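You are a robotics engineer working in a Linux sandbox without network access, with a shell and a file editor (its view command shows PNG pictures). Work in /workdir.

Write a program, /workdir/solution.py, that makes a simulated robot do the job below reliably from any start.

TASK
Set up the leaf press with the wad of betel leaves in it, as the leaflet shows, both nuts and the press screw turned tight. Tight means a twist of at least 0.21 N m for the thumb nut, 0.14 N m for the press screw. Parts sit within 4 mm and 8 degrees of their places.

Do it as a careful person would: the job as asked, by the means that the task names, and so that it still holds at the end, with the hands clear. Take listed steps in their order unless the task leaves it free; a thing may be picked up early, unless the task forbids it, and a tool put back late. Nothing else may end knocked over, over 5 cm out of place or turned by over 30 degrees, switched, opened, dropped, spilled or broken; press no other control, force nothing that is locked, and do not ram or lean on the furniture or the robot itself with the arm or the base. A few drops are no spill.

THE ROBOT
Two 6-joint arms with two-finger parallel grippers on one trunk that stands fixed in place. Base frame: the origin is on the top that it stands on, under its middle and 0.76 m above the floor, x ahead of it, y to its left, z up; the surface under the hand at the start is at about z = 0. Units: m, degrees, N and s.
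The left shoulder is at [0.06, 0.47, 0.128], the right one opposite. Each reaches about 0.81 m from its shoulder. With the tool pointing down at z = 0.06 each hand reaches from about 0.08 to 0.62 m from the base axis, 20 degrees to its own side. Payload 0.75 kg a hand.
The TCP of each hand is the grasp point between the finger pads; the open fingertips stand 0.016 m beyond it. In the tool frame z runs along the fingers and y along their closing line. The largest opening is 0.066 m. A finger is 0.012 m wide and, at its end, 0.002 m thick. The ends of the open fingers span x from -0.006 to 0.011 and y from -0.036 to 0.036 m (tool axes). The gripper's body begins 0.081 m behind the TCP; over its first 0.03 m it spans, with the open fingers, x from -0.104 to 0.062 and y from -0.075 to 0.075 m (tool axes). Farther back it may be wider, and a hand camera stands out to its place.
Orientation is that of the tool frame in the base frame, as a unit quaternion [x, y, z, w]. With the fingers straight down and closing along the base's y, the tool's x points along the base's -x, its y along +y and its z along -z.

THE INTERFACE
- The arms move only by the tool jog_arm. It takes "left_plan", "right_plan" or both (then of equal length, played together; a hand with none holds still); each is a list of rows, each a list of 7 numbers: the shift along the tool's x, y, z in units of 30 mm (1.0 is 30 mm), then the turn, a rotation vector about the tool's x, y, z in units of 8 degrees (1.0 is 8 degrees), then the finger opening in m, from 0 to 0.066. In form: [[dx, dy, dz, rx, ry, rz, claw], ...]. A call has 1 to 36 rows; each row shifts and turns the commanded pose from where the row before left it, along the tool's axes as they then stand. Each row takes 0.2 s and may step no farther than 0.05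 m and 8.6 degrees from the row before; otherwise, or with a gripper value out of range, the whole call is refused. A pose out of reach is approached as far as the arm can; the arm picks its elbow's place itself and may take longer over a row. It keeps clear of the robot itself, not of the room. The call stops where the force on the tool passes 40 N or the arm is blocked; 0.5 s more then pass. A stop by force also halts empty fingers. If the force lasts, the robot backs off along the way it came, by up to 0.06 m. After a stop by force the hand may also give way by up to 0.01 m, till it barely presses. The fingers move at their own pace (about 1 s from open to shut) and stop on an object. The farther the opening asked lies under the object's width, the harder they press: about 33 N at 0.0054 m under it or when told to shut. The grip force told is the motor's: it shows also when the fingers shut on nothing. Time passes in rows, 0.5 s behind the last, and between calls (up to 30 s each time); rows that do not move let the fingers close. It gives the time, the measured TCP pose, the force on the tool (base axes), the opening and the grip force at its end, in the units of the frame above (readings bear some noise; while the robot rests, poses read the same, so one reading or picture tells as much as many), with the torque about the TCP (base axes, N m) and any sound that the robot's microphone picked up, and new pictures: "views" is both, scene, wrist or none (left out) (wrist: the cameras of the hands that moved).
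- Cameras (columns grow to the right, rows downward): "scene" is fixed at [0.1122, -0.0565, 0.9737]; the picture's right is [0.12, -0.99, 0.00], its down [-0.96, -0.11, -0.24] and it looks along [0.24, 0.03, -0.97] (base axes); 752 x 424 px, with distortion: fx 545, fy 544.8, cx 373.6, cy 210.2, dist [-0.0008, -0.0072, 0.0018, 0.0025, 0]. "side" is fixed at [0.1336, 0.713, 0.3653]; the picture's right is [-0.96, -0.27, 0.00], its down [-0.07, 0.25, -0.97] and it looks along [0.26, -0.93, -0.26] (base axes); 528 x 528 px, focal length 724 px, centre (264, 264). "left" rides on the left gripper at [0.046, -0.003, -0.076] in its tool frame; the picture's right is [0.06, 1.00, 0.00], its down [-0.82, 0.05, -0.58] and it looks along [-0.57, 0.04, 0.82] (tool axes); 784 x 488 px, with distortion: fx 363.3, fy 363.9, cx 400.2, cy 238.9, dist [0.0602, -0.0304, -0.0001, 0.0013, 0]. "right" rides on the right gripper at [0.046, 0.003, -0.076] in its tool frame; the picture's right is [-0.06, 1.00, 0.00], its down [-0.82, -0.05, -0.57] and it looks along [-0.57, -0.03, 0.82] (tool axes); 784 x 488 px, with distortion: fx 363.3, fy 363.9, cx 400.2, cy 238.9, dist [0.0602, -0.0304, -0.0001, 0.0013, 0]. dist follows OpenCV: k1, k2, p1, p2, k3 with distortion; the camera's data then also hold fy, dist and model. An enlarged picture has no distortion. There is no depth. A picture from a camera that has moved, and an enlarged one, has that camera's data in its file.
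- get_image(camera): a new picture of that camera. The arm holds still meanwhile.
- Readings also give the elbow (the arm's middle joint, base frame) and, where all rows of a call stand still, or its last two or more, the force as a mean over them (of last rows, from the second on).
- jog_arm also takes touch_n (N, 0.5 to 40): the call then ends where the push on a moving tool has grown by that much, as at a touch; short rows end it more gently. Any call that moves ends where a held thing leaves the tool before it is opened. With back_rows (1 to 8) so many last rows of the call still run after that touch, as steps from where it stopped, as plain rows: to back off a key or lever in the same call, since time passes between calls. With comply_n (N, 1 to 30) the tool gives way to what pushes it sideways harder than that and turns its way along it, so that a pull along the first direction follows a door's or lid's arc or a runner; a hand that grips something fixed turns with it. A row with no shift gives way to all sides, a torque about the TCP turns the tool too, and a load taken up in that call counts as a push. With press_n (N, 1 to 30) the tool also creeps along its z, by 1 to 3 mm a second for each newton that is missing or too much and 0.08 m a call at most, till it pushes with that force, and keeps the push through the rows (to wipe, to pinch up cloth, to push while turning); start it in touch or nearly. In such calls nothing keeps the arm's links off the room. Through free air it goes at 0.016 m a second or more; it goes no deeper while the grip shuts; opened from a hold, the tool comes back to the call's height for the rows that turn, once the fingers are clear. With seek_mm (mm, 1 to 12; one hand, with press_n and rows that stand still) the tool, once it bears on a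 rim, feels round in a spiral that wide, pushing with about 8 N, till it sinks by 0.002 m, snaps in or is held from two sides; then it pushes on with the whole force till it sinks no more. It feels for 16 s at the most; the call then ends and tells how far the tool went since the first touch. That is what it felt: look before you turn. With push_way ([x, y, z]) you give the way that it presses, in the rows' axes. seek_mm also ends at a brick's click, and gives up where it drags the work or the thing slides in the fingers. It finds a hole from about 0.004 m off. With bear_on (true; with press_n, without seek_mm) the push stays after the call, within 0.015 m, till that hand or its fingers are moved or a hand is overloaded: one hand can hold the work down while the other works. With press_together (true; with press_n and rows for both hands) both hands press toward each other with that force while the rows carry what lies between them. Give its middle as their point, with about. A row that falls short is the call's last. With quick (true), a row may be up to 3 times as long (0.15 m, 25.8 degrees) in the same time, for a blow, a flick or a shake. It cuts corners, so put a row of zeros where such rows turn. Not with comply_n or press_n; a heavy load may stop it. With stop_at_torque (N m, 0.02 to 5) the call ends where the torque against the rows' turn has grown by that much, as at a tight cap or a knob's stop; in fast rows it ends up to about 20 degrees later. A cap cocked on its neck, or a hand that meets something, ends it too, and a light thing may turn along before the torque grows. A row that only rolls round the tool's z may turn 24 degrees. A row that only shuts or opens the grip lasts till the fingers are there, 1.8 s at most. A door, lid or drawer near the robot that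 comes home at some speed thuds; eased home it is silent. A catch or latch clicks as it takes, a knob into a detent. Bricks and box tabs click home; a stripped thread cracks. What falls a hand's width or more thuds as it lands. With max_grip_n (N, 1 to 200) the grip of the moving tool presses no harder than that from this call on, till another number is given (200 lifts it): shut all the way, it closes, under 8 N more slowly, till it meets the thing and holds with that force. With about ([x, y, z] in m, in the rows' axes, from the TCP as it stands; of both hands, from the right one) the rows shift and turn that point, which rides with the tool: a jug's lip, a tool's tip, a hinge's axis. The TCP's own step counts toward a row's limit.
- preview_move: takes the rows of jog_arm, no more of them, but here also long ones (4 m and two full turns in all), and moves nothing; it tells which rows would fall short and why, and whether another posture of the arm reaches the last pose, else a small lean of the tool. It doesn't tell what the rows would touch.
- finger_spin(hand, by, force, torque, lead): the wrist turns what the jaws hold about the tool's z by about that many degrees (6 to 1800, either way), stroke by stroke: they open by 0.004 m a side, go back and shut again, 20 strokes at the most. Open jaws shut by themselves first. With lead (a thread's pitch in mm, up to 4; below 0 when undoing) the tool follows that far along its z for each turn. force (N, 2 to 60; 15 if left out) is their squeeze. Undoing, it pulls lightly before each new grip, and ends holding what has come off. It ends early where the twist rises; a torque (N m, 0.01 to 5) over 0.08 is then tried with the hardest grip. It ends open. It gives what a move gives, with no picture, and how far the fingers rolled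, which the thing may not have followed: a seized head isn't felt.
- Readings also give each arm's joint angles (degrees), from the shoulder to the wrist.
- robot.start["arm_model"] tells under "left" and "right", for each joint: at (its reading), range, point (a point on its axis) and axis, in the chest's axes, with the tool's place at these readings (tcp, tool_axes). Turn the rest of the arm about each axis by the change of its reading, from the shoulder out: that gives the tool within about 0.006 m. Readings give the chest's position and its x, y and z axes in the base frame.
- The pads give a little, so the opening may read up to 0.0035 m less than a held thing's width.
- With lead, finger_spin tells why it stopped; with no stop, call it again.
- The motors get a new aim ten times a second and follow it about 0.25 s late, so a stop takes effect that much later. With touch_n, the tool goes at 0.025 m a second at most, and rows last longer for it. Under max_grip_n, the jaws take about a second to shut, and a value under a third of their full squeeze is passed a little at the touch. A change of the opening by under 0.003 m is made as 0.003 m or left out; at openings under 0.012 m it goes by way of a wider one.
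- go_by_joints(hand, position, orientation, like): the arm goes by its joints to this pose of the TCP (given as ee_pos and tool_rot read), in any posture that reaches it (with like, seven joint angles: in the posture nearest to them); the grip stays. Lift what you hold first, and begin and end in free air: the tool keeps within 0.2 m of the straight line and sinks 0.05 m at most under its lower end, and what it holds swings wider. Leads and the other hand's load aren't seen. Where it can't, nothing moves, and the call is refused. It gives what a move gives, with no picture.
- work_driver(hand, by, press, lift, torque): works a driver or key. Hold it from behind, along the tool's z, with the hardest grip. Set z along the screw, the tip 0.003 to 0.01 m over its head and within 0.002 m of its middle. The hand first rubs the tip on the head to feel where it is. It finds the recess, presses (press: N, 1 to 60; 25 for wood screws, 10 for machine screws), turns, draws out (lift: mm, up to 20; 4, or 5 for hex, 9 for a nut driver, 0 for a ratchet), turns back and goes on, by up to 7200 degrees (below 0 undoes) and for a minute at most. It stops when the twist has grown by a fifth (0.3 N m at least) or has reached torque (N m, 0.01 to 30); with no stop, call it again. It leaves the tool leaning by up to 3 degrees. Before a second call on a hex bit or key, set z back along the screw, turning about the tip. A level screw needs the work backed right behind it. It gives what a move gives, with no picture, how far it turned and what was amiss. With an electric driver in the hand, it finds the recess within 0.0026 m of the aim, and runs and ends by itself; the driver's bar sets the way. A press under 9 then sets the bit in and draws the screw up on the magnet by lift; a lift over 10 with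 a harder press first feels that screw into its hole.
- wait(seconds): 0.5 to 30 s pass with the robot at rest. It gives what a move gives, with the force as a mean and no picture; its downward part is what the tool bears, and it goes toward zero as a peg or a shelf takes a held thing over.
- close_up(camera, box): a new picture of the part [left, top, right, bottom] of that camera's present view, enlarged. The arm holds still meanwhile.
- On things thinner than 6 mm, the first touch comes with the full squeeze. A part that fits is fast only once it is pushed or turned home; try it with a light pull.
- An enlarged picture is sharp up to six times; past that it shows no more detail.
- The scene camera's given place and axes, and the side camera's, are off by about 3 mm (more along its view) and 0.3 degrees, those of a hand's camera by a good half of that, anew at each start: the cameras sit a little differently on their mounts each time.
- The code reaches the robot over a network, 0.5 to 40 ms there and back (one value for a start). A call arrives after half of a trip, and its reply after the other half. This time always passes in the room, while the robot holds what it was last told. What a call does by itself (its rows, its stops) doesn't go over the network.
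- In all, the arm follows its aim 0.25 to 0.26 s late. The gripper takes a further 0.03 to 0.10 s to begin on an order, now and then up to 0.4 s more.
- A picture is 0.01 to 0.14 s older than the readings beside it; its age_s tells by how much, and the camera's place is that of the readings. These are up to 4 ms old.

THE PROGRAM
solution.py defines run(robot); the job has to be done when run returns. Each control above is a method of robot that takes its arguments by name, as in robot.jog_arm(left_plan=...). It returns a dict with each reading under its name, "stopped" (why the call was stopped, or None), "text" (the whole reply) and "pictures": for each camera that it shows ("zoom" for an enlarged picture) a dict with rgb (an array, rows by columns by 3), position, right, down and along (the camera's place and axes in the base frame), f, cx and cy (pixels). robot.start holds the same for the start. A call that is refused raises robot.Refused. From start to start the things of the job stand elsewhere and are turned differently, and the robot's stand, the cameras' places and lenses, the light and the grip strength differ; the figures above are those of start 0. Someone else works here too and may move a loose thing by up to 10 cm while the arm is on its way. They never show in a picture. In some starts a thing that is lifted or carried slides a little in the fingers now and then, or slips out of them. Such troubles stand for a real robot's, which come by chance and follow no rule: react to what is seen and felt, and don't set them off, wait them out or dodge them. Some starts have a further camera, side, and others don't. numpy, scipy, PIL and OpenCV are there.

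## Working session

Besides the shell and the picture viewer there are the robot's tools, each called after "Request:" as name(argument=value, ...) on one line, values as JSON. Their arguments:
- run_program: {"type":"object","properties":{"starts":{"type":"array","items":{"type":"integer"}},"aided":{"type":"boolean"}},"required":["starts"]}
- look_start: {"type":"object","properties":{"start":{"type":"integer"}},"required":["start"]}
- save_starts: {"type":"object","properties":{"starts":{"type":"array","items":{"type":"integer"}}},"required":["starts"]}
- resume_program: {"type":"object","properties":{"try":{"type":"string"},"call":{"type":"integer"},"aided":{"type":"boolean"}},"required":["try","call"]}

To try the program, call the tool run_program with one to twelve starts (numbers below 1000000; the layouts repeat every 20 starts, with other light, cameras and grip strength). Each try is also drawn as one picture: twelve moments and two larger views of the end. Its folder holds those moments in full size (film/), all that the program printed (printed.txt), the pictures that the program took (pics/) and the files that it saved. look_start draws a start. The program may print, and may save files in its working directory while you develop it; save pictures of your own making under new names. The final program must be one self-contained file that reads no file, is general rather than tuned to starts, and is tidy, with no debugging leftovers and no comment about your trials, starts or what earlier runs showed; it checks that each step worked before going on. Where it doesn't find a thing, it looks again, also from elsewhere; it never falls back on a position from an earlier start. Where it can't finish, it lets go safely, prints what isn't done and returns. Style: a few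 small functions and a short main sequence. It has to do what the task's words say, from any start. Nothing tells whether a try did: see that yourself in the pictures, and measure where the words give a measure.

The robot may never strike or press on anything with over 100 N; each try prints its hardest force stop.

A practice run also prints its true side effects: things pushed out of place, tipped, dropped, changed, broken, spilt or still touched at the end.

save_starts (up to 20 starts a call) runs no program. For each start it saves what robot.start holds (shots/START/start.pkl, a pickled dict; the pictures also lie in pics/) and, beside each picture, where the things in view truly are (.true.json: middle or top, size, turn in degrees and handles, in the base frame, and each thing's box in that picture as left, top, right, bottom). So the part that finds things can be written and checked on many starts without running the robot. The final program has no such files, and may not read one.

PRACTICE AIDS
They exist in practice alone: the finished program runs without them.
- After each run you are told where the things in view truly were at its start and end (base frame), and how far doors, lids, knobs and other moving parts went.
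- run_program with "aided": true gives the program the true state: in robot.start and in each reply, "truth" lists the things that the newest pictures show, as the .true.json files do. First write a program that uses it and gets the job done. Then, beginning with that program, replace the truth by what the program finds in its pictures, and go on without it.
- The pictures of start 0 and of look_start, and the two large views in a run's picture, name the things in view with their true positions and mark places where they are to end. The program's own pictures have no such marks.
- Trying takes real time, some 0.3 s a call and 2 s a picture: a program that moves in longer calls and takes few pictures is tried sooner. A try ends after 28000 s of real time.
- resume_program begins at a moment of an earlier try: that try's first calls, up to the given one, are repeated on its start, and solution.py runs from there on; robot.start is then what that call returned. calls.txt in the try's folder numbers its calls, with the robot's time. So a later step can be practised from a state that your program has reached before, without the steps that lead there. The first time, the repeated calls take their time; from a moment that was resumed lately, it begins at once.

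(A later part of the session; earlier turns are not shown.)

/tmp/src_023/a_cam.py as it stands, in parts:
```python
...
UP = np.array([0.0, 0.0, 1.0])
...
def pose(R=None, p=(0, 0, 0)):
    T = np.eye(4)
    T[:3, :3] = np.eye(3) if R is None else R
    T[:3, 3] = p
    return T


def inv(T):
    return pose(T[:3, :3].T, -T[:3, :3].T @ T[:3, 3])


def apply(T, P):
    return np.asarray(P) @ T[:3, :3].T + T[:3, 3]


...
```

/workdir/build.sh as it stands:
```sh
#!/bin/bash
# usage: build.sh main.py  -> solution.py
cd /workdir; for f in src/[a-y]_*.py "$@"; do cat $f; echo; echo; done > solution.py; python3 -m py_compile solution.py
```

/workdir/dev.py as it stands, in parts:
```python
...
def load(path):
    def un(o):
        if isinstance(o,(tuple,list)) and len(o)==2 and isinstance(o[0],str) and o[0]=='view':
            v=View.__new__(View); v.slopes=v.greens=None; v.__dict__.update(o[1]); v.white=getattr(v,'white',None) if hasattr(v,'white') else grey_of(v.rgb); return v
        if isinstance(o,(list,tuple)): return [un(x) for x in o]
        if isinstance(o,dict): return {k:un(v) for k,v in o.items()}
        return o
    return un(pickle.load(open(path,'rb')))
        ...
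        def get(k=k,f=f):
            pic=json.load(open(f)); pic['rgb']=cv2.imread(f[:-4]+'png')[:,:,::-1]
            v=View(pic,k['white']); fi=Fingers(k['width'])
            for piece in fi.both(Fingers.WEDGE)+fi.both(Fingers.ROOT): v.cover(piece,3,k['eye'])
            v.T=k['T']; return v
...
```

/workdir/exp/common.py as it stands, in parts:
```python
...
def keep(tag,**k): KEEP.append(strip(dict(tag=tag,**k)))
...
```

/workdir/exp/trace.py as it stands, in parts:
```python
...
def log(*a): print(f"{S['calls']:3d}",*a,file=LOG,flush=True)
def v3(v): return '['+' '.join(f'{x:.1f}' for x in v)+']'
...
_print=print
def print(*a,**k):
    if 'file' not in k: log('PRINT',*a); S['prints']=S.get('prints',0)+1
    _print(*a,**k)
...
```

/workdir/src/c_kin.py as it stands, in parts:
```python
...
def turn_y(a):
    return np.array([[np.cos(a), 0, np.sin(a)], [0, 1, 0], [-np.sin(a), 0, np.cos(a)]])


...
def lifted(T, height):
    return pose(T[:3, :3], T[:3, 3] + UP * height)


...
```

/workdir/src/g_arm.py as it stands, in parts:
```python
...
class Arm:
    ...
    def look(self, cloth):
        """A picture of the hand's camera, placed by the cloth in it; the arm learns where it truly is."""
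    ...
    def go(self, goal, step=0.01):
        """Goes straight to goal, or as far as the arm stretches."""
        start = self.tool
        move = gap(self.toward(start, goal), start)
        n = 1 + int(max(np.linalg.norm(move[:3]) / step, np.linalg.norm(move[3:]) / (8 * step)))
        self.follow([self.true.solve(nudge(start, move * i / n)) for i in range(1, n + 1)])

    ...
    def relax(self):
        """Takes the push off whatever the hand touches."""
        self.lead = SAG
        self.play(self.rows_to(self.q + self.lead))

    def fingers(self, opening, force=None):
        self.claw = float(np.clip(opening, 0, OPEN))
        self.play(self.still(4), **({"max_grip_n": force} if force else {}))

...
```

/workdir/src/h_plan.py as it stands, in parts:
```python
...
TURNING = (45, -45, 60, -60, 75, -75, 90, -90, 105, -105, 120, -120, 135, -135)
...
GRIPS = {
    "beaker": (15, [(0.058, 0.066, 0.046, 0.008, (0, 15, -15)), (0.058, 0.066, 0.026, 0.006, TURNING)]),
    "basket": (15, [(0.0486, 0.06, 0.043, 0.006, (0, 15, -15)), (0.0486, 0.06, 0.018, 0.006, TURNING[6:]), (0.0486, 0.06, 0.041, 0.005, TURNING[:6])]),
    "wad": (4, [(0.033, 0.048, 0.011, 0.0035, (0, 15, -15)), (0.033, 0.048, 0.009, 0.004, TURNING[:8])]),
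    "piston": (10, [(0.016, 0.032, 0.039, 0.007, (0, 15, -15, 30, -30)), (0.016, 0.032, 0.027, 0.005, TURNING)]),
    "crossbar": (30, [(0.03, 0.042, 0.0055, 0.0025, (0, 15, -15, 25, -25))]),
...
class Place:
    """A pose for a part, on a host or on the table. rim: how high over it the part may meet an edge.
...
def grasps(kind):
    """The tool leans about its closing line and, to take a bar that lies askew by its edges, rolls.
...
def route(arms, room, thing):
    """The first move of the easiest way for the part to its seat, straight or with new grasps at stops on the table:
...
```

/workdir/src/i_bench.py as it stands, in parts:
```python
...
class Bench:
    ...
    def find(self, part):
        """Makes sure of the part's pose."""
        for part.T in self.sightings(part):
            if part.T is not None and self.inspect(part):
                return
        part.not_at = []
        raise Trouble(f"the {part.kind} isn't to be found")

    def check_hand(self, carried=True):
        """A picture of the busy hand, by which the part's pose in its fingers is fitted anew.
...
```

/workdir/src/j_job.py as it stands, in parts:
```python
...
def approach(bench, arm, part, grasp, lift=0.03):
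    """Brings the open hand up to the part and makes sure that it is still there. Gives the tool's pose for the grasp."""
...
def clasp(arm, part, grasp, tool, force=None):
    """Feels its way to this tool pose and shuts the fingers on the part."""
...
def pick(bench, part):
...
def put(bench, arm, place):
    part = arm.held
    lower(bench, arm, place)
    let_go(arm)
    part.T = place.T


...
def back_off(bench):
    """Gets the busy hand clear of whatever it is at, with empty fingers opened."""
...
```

View /workdir/start0/pics/000_scene.png

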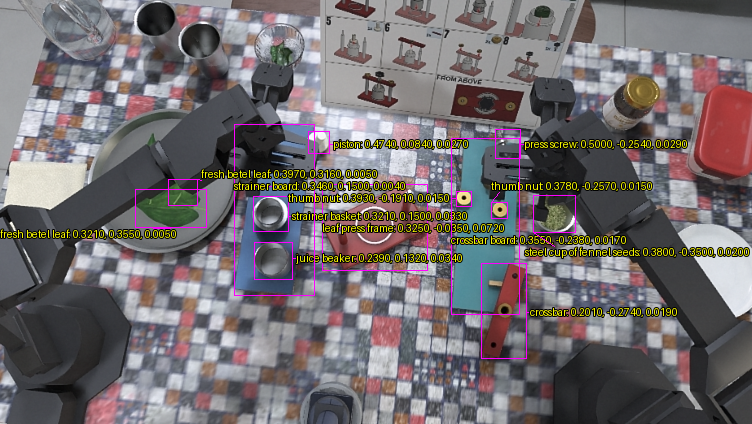

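```bash
cd /workdir && cat t_why.py | head -40; cat mont.py; ls runs/025_start20 runs/025_start20/film; SKIP=travel ./lg 025_start20 0 330 | cut -c1-200
```

```text
from dev import *
class R: pass
st=pickle.load(open('shots/0/start.pkl','rb')); r=R(); r.start=st
def scenes():
    for f in sorted(glob.glob('runs/006*/data.pkl')):
        if any(a in f for a in sys.argv[1:]):
            d=load(f); yield f.split('/')[1],d['scene'],d['truth']
def setup(name,views):
    B=Bench(r); parts=steps(B); B.scene=views
    c=f'/tmp/poses_{name}.pkl'
    if os.path.exists(c):
        for t,T in zip(B.boards+[B.frame]+B.parts,pickle.load(open(c,'rb'))): t.T=T
        return B,parts
    w=grey_of(views[0].rgb)
    for v in views: v.white=w; v.slopes=v.greens=None
    for b in B.boards: b.T=find_board(b.kind,views[1:])
    B.frame.T=B.search(B.frame,views)
    on_board = lambda P: np.any([(abs(apply(inv(board.T), P)[..., :2]) < (0.19, 0.082)).all(axis=-1) for board in B.boards], axis=0)
    for p in B.parts: p.T=B.search(p,views,on_board,fallen=False)
    pickle.dump([t.T for t in B.boards+[B.frame]+B.parts],open(c,'wb'))
    return B,parts
if __name__=='__main__':
  for name,views,truth in scenes():
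    B,parts=setup(name,views); print(name)
    for p in parts:
        if p.kind in('crossbar','nut','screw'):
            room=B.room(p); print(p.kind,p.T[:3,3]*1000,'tilt',np.degrees(np.arccos(p.T[2,2])).round(), 'low',p.points[:,2].min()*1000,'seat',p.seat.T[:3,3]*1000)
            for arm in B.arms:
                print('  ',arm.side,' '.join(f"{np.degrees(np.arccos(-g.T[2,2])):.0f}:{best_spin(arm,g,room,p)[0]:.1f}/{best_spin(arm,g,room,p,p.seat)[0]:.1f}".replace('inf','-') for g in grasps(p.kind)))
        p.T=p.seat.T; p.seated=True
import cv2,numpy as np,sys
def mont(files,cols,out='v/a.png',w=None,label=False):
    ims=[cv2.imread(f) if isinstance(f,str) else f for f in files]
    if w: ims=[cv2.resize(i,(w,int(i.shape[0]*w/i.shape[1])),interpolation=cv2.INTER_AREA) for i in ims]
    H=max(i.shape[0] for i in ims);W=max(i.shape[1] for i in ims)
    rows=(len(ims)+cols-1)//cols
    M=np.zeros((rows*H,cols*W,3),np.uint8)
    for k,i in enumerate(ims):
        i=i.copy()
        if label and isinstance(files[k],str): cv2.putText(i,files[k].split('/')[-1][:-4],(4,14),0,.5,(0,255,255),1)
        M[k//cols*H:k//cols*H+i.shape[0],k%cols*W:k%cols*W+i.shape[1]]=i
    cv2.imwrite(out,M)
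if __name__=='__main__':
    mont(sys.argv[3:],int(sys.argv[1]),w=int(sys.argv[2]) or None,label=True)
runs/025_start20:
calls.txt
ck139.pkl
ck259.pkl
ck295.pkl
ck336.pkl
ck436.pkl
ck473.pkl
ck49.pkl
ck586.pkl
ck627.pkl
ck730.pkl
ck9.pkl
ck92.pkl
cloth.pkl
film
film.png
keep.pkl
log.txt
pics
printed.txt
solution.py

runs/025_start20/film:
00_0s.png
01_55s.png
02_98s.png
03_137s.png
04_199s.png
05_272s.png
06_422s.png
07_593s.png
08_777s.png
09_915s.png
10_1074s.png
11_1220s.png
  9    search survey frame 0.53 0.12 0.09 0.08 best [328.3 -44.4 -0.0] t0 y122 
  9  survey begin frame [325, -35, 72] y-57 t0; beaker [239, 132, 34] y110 t0; basket [321, 149, 33] y-89 t0; wad [485, 177, 17] y10 t0; piston [474, 84, 27] y63 t16; crossbar [200, -274, 19] y168 t9;
  9    search begin crossbar 0.61 0.23 0.22 0.07 best [203.9 -285.6 2.9] t7 y167 
  9    search begin basket 0.75 0.29 0.16 0.13 best [324.9 139.7 7.9] t1 y0 
  9    search begin beaker 0.50 0.23 0.21 0.20 best [241.7 120.9 4.7] t3 y0 
  9    search begin piston 0.53 0.15 0.10 0.10 best [477.9 80.5 3.5] t16 y-0 
  9    search begin wad 0.24 0.13 0.12 0.06 best [488.4 168.0 5.7] t0 y-0 
  9    search begin screw 0.42 0.25 0.23 0.18 best [531.1 -251.7 29.9] t90 y-69 
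  9    search begin nut 0.75 0.73 0.29 0.29 best [396.6 -200.8 6.1] t2 y0 
  9    search begin nut 0.73 0.29 0.29 0.22 best [381.3 -267.3 6.1] t3 y0 
  9 === MOUNT beaker t 9 cpu 23s
 11   look l look_at learnt [6.2 -1.5 -0.9][0.9 2.4 -3.8] | beaker [239, 132, 34] y110 t0
 13   look l look_at learnt [-0.0 -0.2 0.5][-0.1 0.0 0.1] | beaker [239, 132, 34] y110 t0
 15   look l look_at learnt [-0.3 -0.7 -0.3][-0.1 -0.1 0.1] | beaker [239, 132, 34] y110 t0
 15  inspect beaker 0.48 0.48 0.48 0.18 best [243.9 123.4 7.2] t1 y-1 lost: []
 15  route beaker left lean 0 h38 SEAT 0.3s
 17   look l approach learnt [0.0 0.4 -0.1][0.1 -0.0 -0.0] | beaker [239, 132, 34] y110 t0
 17    fit approach beaker 0.55/1.00 [-0.3 -1.1 -0.8][-1.6 0.3 -0.2] 
 27   ease left -0.2 [0.4 -0.3 0.2][0.1 -0.0 0.0] 29.3/0.9/2 24.2/0.8/2 18.2/0.5/2 12.9/0.5/2 6.5/0.4/2 1.6/0.8/2 -1.4/1.4/2 6.8/1.3/-3 2.1/0.3/3 -0.2/0.5/3
 29   fingers clasp 0 -> 56.7 12.5 [0.5 0.0 -0.0][0.1 -0.1 -0.2]
 30   look l check_hand learnt [0.1 0.1 -0.0][-0.0 -0.0 0.0] | beaker [239, 132, 34] y110 t0
 30    fit check_hand beaker 0.50/0.87 [0.3 -0.3 0.0][0.0 0.2 0.0] 
 31  route beaker left lean 0 h38 SEAT 0.0s
 33   look l check_hand learnt [0.3 0.5 0.2][0.1 0.1 -0.1] | beaker [325, -34, 76] y32 t0
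 33    fit check_hand beaker 0.40/0.87 [0.1 0.2 -0.0][-0.2 0.0 -0.0] 
 35   ease left -3.4 [-0.8 -1.8 3.4][-0.9 -0.2 -0.2] 7.9/1.1/2 -3.4/2.0/-0
 36   look l check_hand learnt [-0.2 -0.0 0.0][-0.0 0.0 -0.0] | beaker [325, -34, 56] y32 t1
 36    fit check_hand beaker 0.44/0.87 [-0.1 0.0 -0.0][-0.1 -0.1 -0.0] 
 38   ease left 0.1 [-0.3 -0.3 -0.1][0.1 0.1 -0.2] 2.3/0.7/1 0.1/0.4/0
 43   ease left 3.0 [0.5 0.3 -3.0][0.2 0.2 -0.2] 4.6/0.6/0 3.3/0.3/4 3.8/1.5/-0 3.1/0.6/5 3.0/0.5/8
 45   fingers let_go 66 -> 66.0 0.0 [0.1 -0.2 0.1][-0.0 -0.1 0.0]
 47   look l sits learnt [0.1 0.1 -0.3][0.0 -0.0 -0.0] | beaker [325, -36, 42] y32 t0
 49   look l look_at learnt [0.3 0.1 -0.0][0.0 -0.0 0.1] | beaker [325, -36, 42] y32 t0
 49    fit sits beaker 0.51/1.00 [-0.1 0.7 -0.6][0.7 0.6 -0.1] 
 49  sits beaker True
 49 === MOUNT basket t 83 cpu 33s
 51   look l look_at learnt [-0.1 -0.4 0.1][-0.1 -0.0 -0.0] | basket [321, 149, 33] y-89 t0
 53   look l look_at learnt [0.1 0.1 0.1][-0.0 0.0 -0.1] | basket [321, 149, 33] y-89 t0
 53    fit confirm piston 0.61/0.71 [1.4 -2.4 -0.1][-0.4 -0.1 -0.0] 
 53  inspect basket 0.53 0.53 0.53 0.26 best [324.9 139.9 7.6] t0 y-1 lost: []
 53  route basket left lean 15 h36 SEAT 0.2s
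 55   look l approach learnt [-0.0 0.0 0.1][0.0 0.0 -0.0] | basket [321, 149, 33] y-89 t0
 55    fit approach basket 0.69/1.00 [0.2 0.1 -0.3][0.0 0.0 0.1] 
 64   ease left -0.7 [1.0 0.3 1.0][-0.2 -0.1 0.1] 28.1/0.3/3 23.0/0.3/2 17.1/0.8/3 12.0/0.5/2 5.9/1.0/3 0.8/1.7/2 7.2/1.6/-3 2.1/0.6/2 -0.7/1.3/2
 66   fingers clasp 0 -> 47.1 12.7 [0.1 0.0 -0.4][0.0 0.0 -0.1]
 67   look l check_hand learnt [0.2 0.0 0.1][-0.0 -0.0 0.0] | basket [321, 150, 33] y-89 t0
 67    fit check_hand basket 0.60/0.81 [0.3 -0.9 0.0][0.3 -0.1 0.2] 
 68  route basket left lean 15 h35 SEAT 0.0s
 70   look l check_hand learnt [-0.5 0.1 -0.7][0.1 0.1 0.0] | basket [322, -35, 121] y-166 t0
 70    fit check_hand basket 0.63/0.81 [0.1 -0.0 0.0][0.1 0.2 0.1] 
 73   ease left -1.5 [-0.2 -0.7 1.5][-0.1 -0.0 0.1] 8.3/0.6/3 1.1/0.3/1 -1.5/0.8/2
 74   look l check_hand learnt [-0.1 0.0 0.4][-0.0 0.0 0.0] | basket [325, -35, 104] y-165 t0
 74    fit check_hand basket 0.63/0.81 [-0.2 0.0 -0.0][-0.0 -0.2 -0.0] 
 76   ease left -1.9 [-0.3 -0.3 1.9][-0.0 -0.1 0.0] 3.3/1.7/2 -1.9/0.4/2
 78   ease left 0.3 [0.5 0.6 -0.3][0.2 0.0 0.2] 2.4/1.2/1 0.3/0.8/1
 86   ease left 3.2 [-1.3 1.8 -3.2][0.5 0.4 0.5] 27.0/1.2/2 22.1/0.5/0 17.1/0.6/2 11.5/0.1/2 4.4/0.2/3 3.6/1.0/6 3.5/1.6/6 3.2/2.2/9
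 88   fingers let_go 57 -> 57.0 0.0 [0.1 0.3 -1.0][0.1 -0.0 0.0]
 90   look l sits learnt [-0.0 -0.0 -0.6][0.0 0.0 -0.1] | basket [326, -37, 63] y-166 t0
 92   look l look_at learnt [0.4 0.0 -0.1][-0.0 -0.1 0.0] | basket [326, -37, 63] y-166 t0
 92    fit confirm frame 0.41/0.74 [-1.3 -0.9 0.0][-0.0 0.0 -1.2] 
 92    fit sits basket 0.63/1.00 [2.5 -0.0 -0.7][0.2 -0.2 0.0] 
 92  sits basket True
 92 === MOUNT wad t 134 cpu 42s
 94   look l look_at learnt [-0.3 -0.6 0.2][-0.0 0.0 0.0] | wad [485, 177, 17] y10 t0
 96   look l look_at learnt [0.2 0.2 0.4][-0.0 -0.1 0.1] | wad [485, 177, 17] y10 t0
 96    fit confirm blue board 0.54/0.58 [-1.7 -0.4 -0.1][0.0 0.0 -0.1] 
 96    fit confirm piston 0.58/1.00 [-1.6 1.9 1.4][0.5 0.5 -0.1] 
 96  inspect wad 0.39 0.39 0.39 0.30 best [488.2 168.1 6.9] t0 y-1 lost: []
 96  route wad left lean 15 h8 SEAT 0.2s
 98   look l approach learnt [-0.2 -0.1 -0.2][0.0 0.0 -0.0] | wad [485, 177, 17] y10 t0
 98    fit approach wad 0.40/1.00 [0.6 -1.3 -1.4][-0.0 0.0 -0.1] 
113   ease left -0.1 [1.3 -0.0 0.2][0.1 -0.3 0.1] 29.2/0.6/2 23.2/0.5/3 16.8/0.3/3 11.7/0.3/2 4.0/1.0/3 2.3/1.9/1 -1.2/2.2/3 3.8/2.0/-5 3.4/2.6/0 1.8/1.8/1 -0.9/1.4/0 1.1/3.8/-2 3.6/2.4/1 1.5/1.3/3 -0
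115   fingers clasp 0 -> 31.9 4.2 [0.3 -1.6 0.3][-0.5 -0.2 0.1]
116   look l check_hand learnt [-0.0 0.2 -0.1][0.0 0.0 0.0] | wad [482, 177, 17] y11 t0
116    fit check_hand wad 0.33/0.80 [-2.2 -2.0 4.2][-0.0 -0.0 0.0] loose
116    fit check_hand wad 0.33/0.71 [-0.8 -2.9 0.0][-0.0 0.0 -0.0] 
117  route wad left lean 16 h8 SEAT 0.0s
119   look l check_hand learnt [0.1 0.5 -0.1][0.1 -0.1 -0.1] | wad [321, -36, 126] y6 t0
119    fit check_hand wad 0.41/0.71 [0.0 0.2 0.0][-0.0 0.0 0.0] 
119    fit confirm basket 0.53/0.66 [1.5 -1.1 -0.1][-0.0 0.0 -0.1] 
122   ease left -1.2 [-1.3 0.1 1.2][-0.1 0.2 -0.1] 8.9/0.4/2 2.4/0.7/0 -1.2/1.3/1
123   look l check_hand learnt [-0.1 0.1 0.0][-0.0 0.0 0.1] | wad [328, -37, 107] y7 t0
123    fit check_hand wad 0.43/0.72 [0.1 0.1 0.0][-0.0 0.0 0.0] 
131   ease left 0.8 [-0.4 0.1 -0.8][0.1 -0.0 -0.2] 3.7/0.7/1 -0.1/1.3/2 5.6/0.9/-4 -0.0/1.1/2 6.8/0.7/-3 2.0/0.6/3 1.4/0.2/2 0.8/0.4/4
133   ease left -2.7 [0.5 -0.5 2.7][-0.3 -0.2 0.2] 3.2/1.0/2 -2.7/0.7/-0
135   fingers let_go 42 -> 41.8 0.0 [0.1 0.1 0.1][-0.0 0.0 -0.0]
137   look l sits learnt [0.0 -0.2 -0.2][-0.0 -0.0 0.0] | wad [329, -37, 59] y146 t140
139   look l look_at learnt [-0.7 0.5 -0.7][0.2 0.0 -0.1] | wad [329, -37, 59] y146 t140
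139    fit sits wad 0.32/0.74 [2.2 -1.3 2.8][0.0 -0.0 0.1] 
139  sits wad True
139 === MOUNT piston t 185 cpu 50s
141   look l look_at learnt [0.3 -0.6 0.8][-0.2 -0.1 0.1] | piston [474, 84, 27] y63 t16
143   look l look_at learnt [0.1 0.3 -0.0][0.0 0.0 0.1] | piston [474, 84, 27] y63 t16
143  inspect piston 0.60 0.60 0.60 0.14 best [477.7 80.4 4.7] t16 y-1 lost: []
143  route piston left lean 15 h33 SEAT 0.3s
145   look l approach learnt [0.1 0.2 -0.1][0.1 -0.0 -0.1] | piston [501, 33, 22] y59 t0
145    fit approach piston 0.12/1.00 [2.0 -6.4 -5.8][-1.5 -1.4 -0.4] 
145 PRINT Trying again: the piston isn't where it was.
147   fingers back_off 42 -> 41.8 0.1 [-0.3 0.2 2.8][-0.0 0.0 0.1]
150   look l look_at learnt [0.1 -0.2 -0.3][0.0 -0.0 0.1] | piston [501, 33, 22] y59 t0
152   look l look_at learnt [-0.3 0.0 0.2][-0.0 0.0 -0.1] | piston [501, 33, 22] y59 t0
152  inspect piston 0.19 0.19 0.17 0.15 best [503.7 68.6 6.2] t26 y2 lost: ['piston']
160    search survey frame 0.38 0.13 0.12 0.09 best [328.1 -48.3 0.0] t0 y123 
160  survey sightings frame [325, -35, 72] y-57 t0; beaker [325, -36, 42] y31 t0; basket [326, -37, 63] y-166 t0; wad [329, -37, 59] y146 t140; piston [501, 33, 22] y59 t0; crossbar [200, -274, 19] y1
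160    search sightings piston 0.51 0.22 0.16 0.15 best [505.3 22.5 1.5] t9 y-0 
162   look l look_at learnt [0.5 0.3 0.3][-0.0 -0.0 0.1] | piston [501, 33, 22] y59 t0
164   look l look_at learnt [-0.7 -0.0 -0.1][0.0 0.1 -0.0] | piston [501, 33, 22] y59 t0
164  inspect piston 0.54 0.54 0.54 0.16 best [505.1 23.0 -0.3] t0 y-1 lost: []
164  route piston left lean 15 h33 SEAT 0.2s
166   look l approach learnt [0.2 0.1 -0.2][0.0 -0.0 0.0] | piston [501, 33, 22] y59 t0
166    fit approach piston 0.63/1.00 [0.4 -0.4 -2.0][0.3 0.6 -0.0] 
178   ease left -1.2 [1.4 0.4 1.5][-0.0 -0.2 0.1] 27.8/2.6/2 23.7/2.9/-1 14.6/2.5/3 10.7/1.7/-1 -1.0/3.9/1 8.2/1.3/-3 3.2/1.2/2 -3.7/3.8/-0 3.7/2.0/0 8.3/5.1/1 3.4/1.7/0 -1.2/1.7/2
180   fingers clasp 0 -> 15.2 8.8 [-0.2 -0.1 -1.9][0.0 -0.0 0.0]
181   look l check_hand learnt [-0.1 0.2 0.2][0.0 0.0 -0.0] | piston [500, 32, 23] y60 t0
181    fit check_hand piston 0.44/0.74 [-0.2 -1.0 0.0][0.3 -0.1 -0.2] 
182  route piston left lean 14 h33 SEAT 0.0s
184   look l check_hand learnt [0.4 0.1 -0.0][0.0 -0.0 -0.0] | piston [323, -39, 131] y57 t2
184    fit check_hand piston 0.54/0.73 [-0.0 0.1 0.0][-0.3 -0.1 0.2] 
184    fit confirm basket 0.54/0.46 [0.1 4.1 -0.0][0.0 -0.0 -0.0] 
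188   ease left 0.6 [0.9 1.3 -0.6][0.3 -0.2 0.1] 3.6/2.9/2 1.4/1.5/2 5.4/0.1/-4 0.6/1.6/2
189   look l check_hand learnt [0.1 0.0 0.8][-0.0 -0.1 -0.0] | piston [325, -37, 123] y57 t0
189    fit check_hand piston 0.51/0.74 [0.1 -0.0 0.0][0.1 0.2 -0.1] 
194   ease left 0.8 [-0.5 -0.2 -0.8][0.0 0.1 0.5] 3.4/0.1/2 2.6/1.4/1 -1.1/1.7/-0 4.8/1.6/-3 0.8/0.6/2
198   ease left -0.2 [0.5 0.6 0.2][0.1 0.2 -0.1] 2.6/0.7/2 2.2/0.9/3 2.0/0.7/2 -0.2/0.8/3
204   ease left 4.3 [0.1 2.0 -4.3][0.3 0.4 0.5] 23.9/0.7/3 18.4/2.4/2 12.2/1.4/2 5.3/0.4/3 4.9/1.4/5 4.3/2.0/7
206   fingers let_go 25 -> 25.1 0.0 [0.6 -0.1 -0.8][-0.2 -0.2 0.0]
208   look l sits learnt [0.0 0.0 -0.6][0.1 0.1 0.1] | piston [325, -38, 82] y57 t0
210   look l look_at learnt [0.1 -0.1 -0.0][-0.1 0.1 0.0] | piston [325, -38, 82] y57 t0
210    fit confirm frame 0.40/0.69 [0.4 4.1 -0.1][-0.0 -0.0 -0.3] 
210    fit sits piston 0.47/0.63 [-0.8 -5.8 0.6][-0.3 0.5 -0.0] 
210  sits piston False
212   look l look_at learnt [-0.1 0.2 0.1][0.1 -0.1 -0.1] | piston [325, -38, 82] y57 t0
214   look l look_at learnt [0.1 -0.3 -0.2][-0.1 -0.0 0.1] | piston [325, -38, 82] y57 t0
214  inspect piston 0.38 0.37 0.20 0.12 best [329.1 -46.7 59.8] t0 y122 lost: []
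215   look l sits learnt [0.3 -0.4 0.1][-0.1 -0.1 -0.0] | piston [325, -38, 82] y57 t0
217   look l look_at learnt [-0.3 0.0 -0.3][0.0 0.1 0.0] | piston [325, -38, 82] y57 t0
217    fit sits piston 0.46/0.73 [-1.5 -6.0 0.0][-0.2 0.5 -0.0] 
217  sits piston False
217  route piston right lean 0 h32 SEAT 0.4s
220   look r look_at learnt [3.5 -10.4 0.1][-1.0 0.7 0.1] | piston [325, -38, 82] y57 t0
222   look r approach learnt [-0.5 -1.2 -1.7][-0.1 -0.1 -0.0] | piston [325, -38, 82] y57 t0
222    fit approach piston 0.61/0.65 [-0.9 0.1 -1.5][-0.1 0.4 -0.1] 
229   ease left -1.6 [0.7 0.5 1.6][0.2 0.0 -0.2] 29.5/0.9/-0 20.7/2.6/3 12.4/1.8/2 8.4/0.3/3 2.6/1.4/2 1.8/1.3/0 -1.6/0.9/0
231   fingers clasp 0 -> 15.2 8.5 [0.7 1.5 0.6][0.5 -0.3 -0.1]
232   look r check_hand learnt [0.4 0.2 0.1][-0.0 0.1 -0.0] | piston [325, -37, 82] y57 t0
232    fit check_hand piston 0.30/0.62 [-1.5 0.2 1.8][0.1 -0.1 0.0] loose
232    fit check_hand piston 0.26/0.62 [-1.2 0.1 0.0][0.7 -0.7 0.0] 
233  route piston right lean 1 h31 SEAT 0.0s
235   look r check_hand learnt [-0.3 0.2 -0.1][-0.0 0.0 0.1] | piston [328, -35, 138] y60 t1
235    fit check_hand piston 0.56/0.62 [0.3 0.0 0.0][-0.1 0.3 0.0] 
235    fit confirm basket 0.58/0.58 [-2.2 -5.1 -0.0][0.0 -0.0 -0.1] 
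240   ease left -2.5 [0.8 0.6 2.5][0.4 -0.3 0.0] 4.7/1.8/1 2.2/1.6/2 1.4/0.3/2 1.2/1.4/-1 -2.5/1.0/-1
241   look r check_hand learnt [-0.0 -0.1 0.1][-0.0 0.0 0.0] | piston [324, -38, 119] y61 t1
241    fit check_hand piston 0.58/0.62 [0.1 -0.0 0.0][-0.0 0.1 0.0] 
245   ease left 0.6 [-0.2 -0.5 -0.6][-0.2 0.1 -0.2] 3.5/2.1/1 0.9/1.6/1 9.2/0.2/-4 0.6/0.6/2
247   ease left -0.0 [-0.9 0.1 0.0][0.1 0.1 0.2] 1.2/1.5/1 -0.0/0.9/2
253   ease left 3.9 [-1.9 -1.4 -3.9][-0.5 0.6 0.2] 24.7/1.5/2 19.2/1.2/3 13.0/1.4/3 6.3/1.0/2 4.6/1.5/7 3.9/2.4/10
255   fingers let_go 25 -> 25.1 0.1 [-0.1 -1.4 0.0][-0.4 0.1 0.1]
257   look r sits learnt [0.2 -0.0 -0.1][0.0 -0.0 -0.0] | piston [326, -36, 82] y60 t0
259   look r look_at learnt [-0.1 0.1 -0.1][0.0 0.0 -0.1] | piston [326, -36, 82] y60 t0
259    fit sits piston 0.53/0.69 [2.1 1.7 1.2][0.0 0.1 -0.1] 
259  sits piston True
259 === MOUNT crossbar t 340 cpu 84s
261   look r look_at learnt [0.1 0.3 0.6][0.0 -0.0 0.0] | crossbar [200, -274, 19] y168 t9
263   look r look_at learnt [0.8 -0.1 0.0][-0.0 -0.0 0.0] | crossbar [200, -274, 19] y168 t9
263  inspect crossbar 0.56 0.56 0.56 0.23 best [204.8 -282.5 11.5] t9 y167 lost: []
263  route crossbar right lean 0 h3 SEAT 0.2s
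265   look r approach learnt [-0.0 0.1 0.0][0.0 0.1 -0.1] | crossbar [200, -274, 19] y168 t9
265    fit approach crossbar 0.66/0.75 [-0.1 -0.1 -0.5][-0.5 -0.0 -0.1] 
272   ease left -0.5 [-0.3 0.2 0.4][0.3 -0.1 0.1] 28.3/1.0/4 22.1/0.4/2 16.2/0.4/3 10.1/1.3/3 4.3/0.5/2 1.5/0.6/3 -0.5/0.3/2
274   fingers clasp 0 -> 29.8 33.2 [1.1 -0.1 0.8][0.2 -0.3 -0.1]
275   look r check_hand learnt [0.1 0.0 -0.0][-0.0 -0.0 0.0] | crossbar [200, -274, 19] y167 t9
275    fit check_hand crossbar 0.57/0.70 [-0.1 0.1 0.0][-0.2 -0.1 0.2] 
276  route crossbar right lean 0 h3 SEAT 0.0s
278   look r check_hand learnt [-0.1 -0.1 -0.3][-0.0 0.0 0.0] | crossbar [325, -35, 174] y123 t0
278    fit check_hand crossbar 0.54/0.70 [-0.0 0.1 0.0][-0.3 0.0 -0.0] 
279   ease left -0.3 [0.2 0.3 0.3][0.5 -0.4 0.1] -0.3/0.4/-0
280   look r check_hand learnt [-0.2 0.1 -0.5][-0.1 0.1 -0.0] | crossbar [325, -36, 163] y123 t1
280    fit check_hand crossbar 0.56/0.70 [0.0 -0.1 0.0][0.4 0.1 -0.0] 
283   ease left 0.9 [-0.1 0.1 -0.9][0.1 0.1 -0.1] 3.4/2.2/-1 2.6/0.1/-2 0.9/0.2/0
286   ease left 2.7 [0.2 -0.4 -2.7][-0.3 0.3 -0.1] 3.5/0.4/2 2.7/0.4/2 2.7/0.5/8
288    ! jog_arm {'press_n': 6, 'seek_mm': 4, 'push_way': [-0.007236197973055499, 0.006121156739522118, 0.9999550834307833]} {'stopped': 'stopped in row 4 (right hand): it sank and bears again, or is 
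288   seek moved [0.4 -2.4 -26.0][0.7 -0.6 -0.2]
288   ease left -23.3 [-0.5 2.3 23.3][-0.8 1.0 0.1] 
289   ease left 2.6 [-0.5 2.3 -2.6][-0.8 1.0 0.1] 2.6/2.3/7
291   fingers let_go 40 -> 39.7 0.1 [-0.9 -0.6 0.1][-0.1 0.2 0.0]
293   look r sits learnt [0.1 0.1 0.4][0.1 -0.1 0.0] | crossbar [324, -36, 124] y123 t0
295   look r look_at learnt [-0.1 0.0 -0.0][0.1 0.0 -0.0] | crossbar [324, -36, 124] y123 t0
295    fit confirm frame 0.48/0.52 [1.7 -2.3 -0.1][-0.0 0.0 0.2] 
295    fit sits crossbar 0.61/0.96 [-1.1 -0.0 -1.4][-0.5 0.2 -0.1] 
295  sits crossbar True
295 === MOUNT nut t 397 cpu 98s
297   look r look_at learnt [-0.2 -0.0 0.2][0.1 0.0 -0.0] | nut [378, -257, 15] y36 t0; nut [393, -191, 15] y-28 t0
299   look r look_at learnt [-0.0 -0.2 -0.1][-0.1 -0.0 0.2] | nut [378, -257, 15] y36 t0; nut [393, -191, 15] y-28 t0
299    fit confirm teal board 0.44/0.35 [-1.0 -0.2 -0.2][0.0 0.0 0.5] 
299    fit confirm screw 0.32/0.48 [-2.3 -0.8 1.5][-14.8 -5.6 -0.0] 
299    fit confirm nut 0.63/1.00 [0.0 1.3 2.4][2.3 0.0 -0.0] 
299  inspect nut 0.72 0.72 0.72 0.35 best [396.4 -199.8 8.0] t1 y-1 lost: []
299  route nut right lean 0 h4 SEAT 0.9s
301   look r approach learnt [0.1 -0.2 0.1][0.0 -0.0 0.0] | nut [378, -257, 15] y36 t0; nut [393, -191, 15] y-28 t0
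301    fit approach nut 0.69/1.00 [-0.1 -0.1 0.2][-1.0 0.5 0.0] 
311   ease left -0.6 [0.7 0.1 0.6][-0.0 0.2 0.0] 29.0/2.0/2 22.4/1.5/3 17.0/1.6/2 9.8/0.9/2 5.0/0.6/2 1.4/0.6/3 -1.1/1.8/2 5.6/2.0/-4 1.6/0.8/3 -0.6/0.7/2
313   fingers clasp 0 -> 27.0 19.2 [-0.7 -0.4 -0.4][-0.1 0.2 0.0]
314   look r check_hand learnt [0.0 -0.0 0.1][0.0 -0.0 -0.0] | nut [378, -257, 15] y36 t0; nut [391, -191, 15] y-29 t0
314    fit check_hand nut 0.69/0.72 [0.7 2.1 -0.3][0.9 1.4 -0.0] loose
314    fit check_hand nut 0.68/0.72 [0.4 2.3 -0.0][0.1 0.6 0.0] 
315  route nut right lean 1 h3 SEAT 0.0s
317   look r check_hand learnt [0.2 -0.2 -0.1][-0.0 -0.1 -0.1] | nut [378, -257, 15] y36 t0; nut [358, -86, 179] y-28 t0
317    fit check_hand nut 0.61/0.72 [-0.0 0.0 0.0][-0.0 0.1 0.0] 
321   ease left -0.6 [-1.1 0.6 0.6][0.0 0.1 0.0] 8.8/1.5/2 3.0/0.5/3 2.1/0.7/1 -0.6/1.3/2
322   look r check_hand learnt [-0.2 -0.0 0.3][-0.0 -0.1 0.1] | nut [378, -257, 15] y36 t0; nut [359, -88, 161] y-28 t0
322    fit check_hand nut 0.60/0.72 [-0.0 0.0 -0.0][-0.0 0.0 0.0] 
324   ease left -0.8 [0.8 0.1 0.8][-0.0 -0.1 0.0] 2.0/0.7/1 -0.8/0.8/2
327   ease left 0.4 [0.2 -0.1 -0.4][-0.1 -0.0 0.0] 3.9/0.5/4 1.9/0.4/2 0.4/0.3/2
329   ease left 4.9 [-0.5 0.2 -4.9][-0.3 0.3 0.1] 5.0/0.4/9 4.9/0.5/12
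```

```bash
cd /workdir && cat > t_wad.py <<'E'
from dev import *
for f in sorted(glob.glob('runs/0*/keep.pkl')):
    K=pickle.load(open(f,'rb')); last=None; out=None
    for k in K:
        if not isinstance(k,dict) or 'truth' not in k: continue
        t={x['name']:x for x in k['truth']}
        w=t.get('betel leaf wad'); b=t.get('strainer basket'); fr=t.get('leaf press frame')
        if k['held'] and k['held'][0]=='wad': last=(k,w); out=None
        elif last and w and b and fr and out is None:
            tool=last[0]['T']@inv(last[0]['eye']); H=last[0]['held'][1]
            c=lambda x:np.array(x['centre'])*1000
            print(f.split('/')[1],k['call'],f"lean {np.degrees(np.arccos(-tool[2,2])):.0f} w{last[0]['width']*1000:.1f} inhand",(apply(H,UP*.009)*1000).round(1),'held tilt',last[1].get('tilt'),'held-basket',(c(last[1])-c(b))[:2].round(0),'| z',c(w)[2].round(),'tilt',w.get('tilt'),'-basket',(c(w)-c(b))[:2].round(0),'-frame',(c(w)-c(fr))[:2].round(0)); out=1
E
./py t_wad.py; cat shots/0/pics/000_scene.true.json | head -60 | tr -d '\n ' | cut -c1-900
```

```text
{"time_s":0.0,"things":[{"name":"leafpressframe","centre":[0.325,-0.035,0.072],"size":[0.17,0.096,0.143],"yaw":-57.0,"tilt":0,"foot_top_z":[0.0,0.143],"box":[322,184,427,270]},{"name":"juicebeaker","centre":[0.239,0.132,0.034],"size":[0.058,0.058,0.052],"yaw":110.0,"tilt":0,"foot_top_z":[0.008,0.06],"box":[254,242,292,279]},{"name":"strainerbasket","centre":[0.321,0.15,0.033],"size":[0.062,0.062,0.049],"yaw":-89.0,"tilt":0,"foot_top_z":[0.008,0.057],"box":[253,196,288,231]},{"name":"betelleafwad","centre":[0.485,0.178,0.017],"size":[0.034,0.033,0.018],"yaw":10.0,"tilt":0,"foot_top_z":[0.008,0.026]},{"name":"piston","centre":[0.474,0.084,0.027],"size":[0.041,0.041,0.044],"yaw":63.0,"tilt":16,"foot_top_z":[-0.002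,0.056],"box":[308,131,329,153]},{"name":"crossbar","centre":[0.201,-0.274,0.019],"size":[0.16,0.03,0.014],"yaw":168.0,"tilt":9,"foot_top_z":[0.0,0.038],"box":[481,263,526,358]},{"Traceback (most recent call last):
  File "/workdir/t_wad.py", line 8, in <module>
    if k['held'] and k['held'][0]=='wad': last=(k,w); out=None
       ~^^^^^^^^
KeyError: 'held'
```

```bash
cd /workdir && sed -i "s/if not isinstance(k,dict) or 'truth' not in k: continue/if not isinstance(k,dict) or 'truth' not in k or 'held' not in k: continue/" t_wad.py && ./py t_wad.py; for r in 025_start20 025_start26 023_start21; do python3 - <<E
import pickle
K=pickle.load(open('/workdir/runs/$r/keep.pkl','rb')); L=None
for k in K:
    for t in k['truth']:
        if 'wad' in t['name']:
            s=(t['centre'],t['tilt'],t['size'])
            if s!=L: print('$r',k['call'],s); L=s
E
done
```

```text
018_start21 124 lean 12 w31.6 inhand [ 3.00 -0.20 15.00] held tilt 12 held-basket [  68.00  169.00] | z 17.0 tilt 0 -basket [  69.00  169.00] -frame [  69.00  171.00]
018_start21 151 lean 0 w32.0 inhand [-0.50  0.50 25.80] held tilt 1 held-basket [ 0.00  3.00] | z 51.0 tilt 0 -basket [ 0.00  0.00] -frame [ 0.00  2.00]
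018_start24 181 lean 11 w32.0 inhand [ 0.80 -0.30 22.70] held tilt 11 held-basket [-4.00  2.00] | z 59.0 tilt 90 -basket [ 3.00  1.00] -frame [ 4.00  1.00]
018_start25 122 lean 0 w31.7 inhand [  1.40   0.80  20.80] held tilt 0 held-basket [ 0.00  1.00] | z 59.0 tilt 85 -basket [ 2.00  6.00] -frame [ 2.00  4.00]
023_start21 122 lean 0 w32.8 inhand [  3.90   0.30  15.30] held tilt 0 held-basket [-1.00  0.00] | z 51.0 tilt 0 -basket [-1.00 -1.00] -frame [-1.00  1.00]
023_start23 121 lean 1 w32.4 inhand [ 1.90 -0.20 17.90] held tilt 0 held-basket [ 1.00  2.00] | z 51.0 tilt 180 -basket [ 1.00 -2.00] -frame [ 3.00  0.00]
023_start24 120 lean 0 w31.7 inhand [ 3.10 -0.40 15.80] held tilt 0 held-basket [  49.00  180.00] | z 17.0 tilt 0 -basket [  50.00  180.00] -frame [  48.00  178.00]
023_start24 155 lean 0 w31.5 inhand [ 2.60 -0.20 13.30] held tilt 0 held-basket [ 0.00  0.00] | z 51.0 tilt 0 -basket [ 1.00  1.00] -frame [-1.00 -1.00]
023_start25 124 lean 1 w31.7 inhand [  3.60   1.10  15.30] held tilt 0 held-basket [-1.00  1.00] | z 51.0 tilt 0 -basket [-2.00 -1.00] -frame [ 0.00  0.00]
023_start27 121 lean 0 w32.2 inhand [  3.50   0.10  15.90] held tilt 0 held-basket [ 1.00  0.00] | z 51.0 tilt 0 -basket [ 0.00 -1.00] -frame [ 2.00 -1.00]
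023_start28 125 lean 0 w31.2 inhand [  3.60   0.80  15.20] held tilt 0 held-basket [ 0.00  0.00] | z 51.0 tilt 0 -basket [ 0.00  3.00] -frame [ 2.00  3.00]
025_start20 137 lean 15 w31.9 inhand [ 3.90 -0.30 14.80] held tilt 0 held-basket [ 2.00  0.00] | z 59.0 tilt 140 -basket [ 3.00  0.00] -frame [ 4.00 -2.00]
025_start22 144 lean 1 w32.3 inhand [  0.30   0.10  18.60] held tilt 0 held-basket [-120.00  112.00] | z 9.0 tilt 0 -basket [-118.00  111.00] -frame [-117.00  112.00]
025_start22 179 lean 1 w32.3 inhand [ 3.60 -1.20 15.10] held tilt 0 held-basket [-1.00  1.00] | z 51.0 tilt 0 -basket [-1.00 -2.00] -frame [ 1.00 -1.00]
025_start26 133 lean 0 w33.4 inhand [ 4.00 -0.40 15.10] held tilt 23 held-basket [ 119.00   79.00] | z 9.0 tilt 0 -basket [ 119.00   75.00] -frame [ 119.00   75.00]
025_start26 162 lean 0 w32.1 inhand [  2.40   1.20  15.90] held tilt 0 held-basket [-2.00  1.00] | z 51.0 tilt 0 -basket [ 2.00 -2.00] -frame [ 2.00 -2.00]
025_start33 132 lean 15 w32.2 inhand [  0.20   0.50  14.00] held tilt 0 held-basket [ 1.00  1.00] | z 51.0 tilt 0 -basket [ 0.00  1.00] -frame [ 2.00  0.00]
025_start37 129 lean 15 w32.1 inhand [  4.10   1.10  17.40] held tilt 0 held-basket [ 0.00  1.00] | z 51.0 tilt 0 -basket [ 4.00 -2.00] -frame [ 6.00 -2.00]
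025_start20 11 ([0.485, 0.177, 0.017], 0, [0.034, 0.033, 0.018])
025_start20 116 ([0.482, 0.177, 0.017], 0, [0.034, 0.033, 0.018])
025_start20 119 ([0.321, -0.036, 0.126], 0, [0.034, 0.033, 0.018])
025_start20 123 ([0.328, -0.037, 0.107], 0, [0.034, 0.033, 0.018])
025_start20 137 ([0.329, -0.037, 0.059], 140, [0.034, 0.033, 0.018])
025_start20 208 ([0.328, -0.038, 0.051], 180, [0.034, 0.033, 0.018])
025_start20 235 ([0.327, -0.039, 0.051], 180, [0.034, 0.033, 0.018])
025_start20 257 ([0.329, -0.037, 0.051], 180, [0.034, 0.033, 0.018])
025_start20 363 ([0.329, -0.038, 0.051], 180, [0.034, 0.033, 0.018])
025_start20 386 ([0.328, -0.038, 0.051], 180, [0.034, 0.033, 0.018])
025_start20 396 ([0.328, -0.039, 0.051], 180, [0.034, 0.033, 0.018])
025_start20 506 ([0.326, -0.038, 0.051], 180, [0.034, 0.033, 0.018])
025_start26 11 ([0.435, 0.19, 0.014], 23, [0.034, 0.033, 0.018])
025_start26 118 ([0.412, 0.137, 0.04], 23, [0.034, 0.033, 0.018])
025_start26 123 ([0.418, 0.142, 0.024], 23, [0.034, 0.033, 0.018])
025_start26 133 ([0.418, 0.138, 0.009], 0, [0.034, 0.033, 0.018])
025_start26 147 ([0.417, 0.137, 0.01], 0, [0.034, 0.033, 0.018])
025_start26 150 ([0.297, 0.067, 0.122], 0, [0.034, 0.033, 0.018])
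025_start26 154 ([0.297, 0.064, 0.11], 0, [0.034, 0.033, 0.018])
025_start26 162 ([0.301, 0.061, 0.051], 0, [0.034, 0.033, 0.018])
025_start26 214 ([0.302, 0.061, 0.051], 0, [0.034, 0.033, 0.018])
025_start26 303 ([0.302, 0.06, 0.051], 0, [0.034, 0.033, 0.018])
023_start21 11 ([0.355, 0.25, 0.017], 0, [0.034, 0.033, 0.018])
023_start21 105 ([0.355, 0.249, 0.017], 0, [0.034, 0.033, 0.018])
023_start21 108 ([0.252, 0.058, 0.124], 1, [0.034, 0.033, 0.018])
023_start21 112 ([0.247, 0.057, 0.111], 0, [0.034, 0.033, 0.018])
023_start21 122 ([0.247, 0.056, 0.051], 0, [0.034, 0.033, 0.018])
023_start21 165 ([0.248, 0.055, 0.051], 0, [0.034, 0.033, 0.018])
```

```bash
cd /workdir && cat > exp/drop.py <<'E'
RESUME=('025_start20',92)
def mount(bench,wad):
    S['part']=wad; S['pcap']=99; S['cap']=1400; arm=bench.arms[0]; out=open('drops.txt','w')
    spot=np.array([.285,.132,.008]); rng=np.random.default_rng(0)
    for n in range(36):
        ends,force=[(.0075,4),(.002,4),(.012,4),(.0075,2)][n%4]
        GRIPS['wad']=(force,[(0.033,0.048,ends+.0035,0.0035,(0,15,-15)),(0.033,0.048,0.009,0.004,TURNING[:8])])
        try:
            for _ in range(3):
                bench.find(wad)
                if wad.T[2,2]>.9 or wad.T[2,2]<-.9: break
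                log('ON ITS SIDE'); pick(bench,wad); a,_,place=route(bench.arms,bench.room(),wad)
                if place is wad.seat: place=Place(pose(p=spot))
                put(bench,a,place)
            if wad.T[2,2]<0: wad.T=wad.T@pose(turn_y(np.pi),(0,0,.0177))
            room=bench.room(wad); g=grasps('wad')[0 if n else 1]
            clasp(arm,wad,g,approach(bench,arm,wad,g))
            arm.held,wad.in_hand,wad.T=wad,inv(arm.tool)@wad.T,None
            bench.check_hand(carried=False); arm.go(lifted(arm.tool,.045))
            T=arm.tool@wad.in_hand; T[:3,3]=spot+UP*.04; arm.go(T@inv(wad.in_hand)); arm.look(bench.cloth)
            tw=lambda:[t for t in S['truth'] if 'wad' in t['name']][0]
            a=tw(); w=arm.width; H=apply(wad.in_hand,UP*.009); arm.relax(); arm.held=None; arm.fingers(arm.width+.01); arm.look(bench.cloth); b=tw()
            d=(np.array(b['centre'])-a['centre'])*1000
            _print(n,f'ends {ends*1000} F{force} w{w*1000:.1f} inhand',v3(H*1000),'tilt',a['tilt'],'->',b['tilt'],'yaw',a['yaw'],b['yaw'],'moved(tool xy)',v3((d@arm.tool[:3,:3])[:2]),f'dz {d[2]:.0f}',file=out,flush=True)
            wad.T=pose(p=np.array(b['centre'])+(.004,-.009,-.009))
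        except Trouble as e:
            _print(n,'trouble',e,file=out,flush=True); back_off(bench)
    raise SystemError
E
./build.sh exp/trace.py exp/drop.py && echo ok
```

```text
ok
```

Request:
resume_program(try="025_start20", call=92, aided=true)

```text
start 20: the program ran to its end; ended at 1533 s after 1173 calls; force stops 1, the hardest at 48 N; side effects: none; picture: runs/026_start20/film.png
truly, at the start (base frame, m): leaf press frame middle [0.325, -0.035, 0.072], turned -57.0 degrees; juice beaker middle [0.239, 0.132, 0.034], turned 110.0 degrees; strainer basket middle [0.321, 0.149, 0.033], turned -89.0 degrees; betel leaf wad middle [0.485, 0.177, 0.017], turned 10.0 degrees; piston middle [0.474, 0.084, 0.027], turned 63.0 degrees; crossbar middle [0.2, -0.274, 0.019], turned 168.0 degrees; thumb nut middle [0.378, -0.257, 0.015], turned 36.0 degrees; thumb nut middle [0.393, -0.191, 0.015], turned -28.0 degrees; press screw middle [0.5, -0.254, 0.029], turned 112.0 degrees; strainer board middle [0.346, 0.15, 0.004], turned -89.0 degrees; crossbar board middle [0.355, -0.238, 0.017], turned -90.0 degrees; steel cup of fennel seeds middle [0.38, -0.35, 0.02], turned -90.0 degrees; fresh betel leaf middle [0.397, 0.316, 0.005], its own corners [[0.359, 0.355, 0.005], [0.345, 0.306, 0.006], [0.402, 0.29, 0.005], [0.416, 0.337, 0.004]], 100% lying open; fresh betel leaf middle [0.321, 0.355, 0.005], its own corners [[0.297, 0.298, 0.004], [0.355, 0.304, 0.005], [0.325, 0.42, 0.004], [0.321, 0.42, 0.004]], 100% lying open; steel cup of rock sugar middle [0.47, -0.355, 0.02], turned -90.0 degrees; steel thali middle [0.37, 0.36, 0.012], turned -90.0 degrees
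truly, at the end (base frame, m): leaf press frame middle [0.325, -0.035, 0.072], turned -57.0 degrees; juice beaker middle [0.325, -0.037, 0.042], turned 32.0 degrees; strainer basket middle [0.325, -0.037, 0.063], turned -166.0 degrees; betel leaf wad middle [0.209, 0.033, 0.009], turned -26.0 degrees; piston middle [0.474, 0.084, 0.027], turned 63.0 degrees; crossbar middle [0.2, -0.274, 0.019], turned 168.0 degrees; thumb nut middle [0.378, -0.257, 0.015], turned 36.0 degrees; thumb nut middle [0.393, -0.191, 0.015], turned -28.0 degrees; press screw middle [0.5, -0.254, 0.029], turned 112.0 degrees; strainer board middle [0.347, 0.15, 0.004], turned -89.0 degrees; steel cup of fennel seeds middle [0.38, -0.35, 0.02], turned -90.0 degrees; crossbar board middle [0.355, -0.238, 0.017], turned -90.0 degrees; fresh betel leaf middle [0.321, 0.355, 0.005], its own corners [[0.297, 0.298, 0.004], [0.355, 0.304, 0.005], [0.325, 0.42, 0.004], [0.321, 0.42, 0.004]], 100% lying open; steel cup of cardamom pods middle [0.415, -0.435, 0.02], turned -90.0 degrees; fresh betel leaf middle [0.397, 0.316, 0.005], its own corners [[0.359, 0.355, 0.005], [0.345, 0.306, 0.006], [0.402, 0.29, 0.005], [0.416, 0.337, 0.004]], 100% lying open; side plate middle [0.31, -0.635, 0.01], turned -90.0 degrees
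dev cap
```

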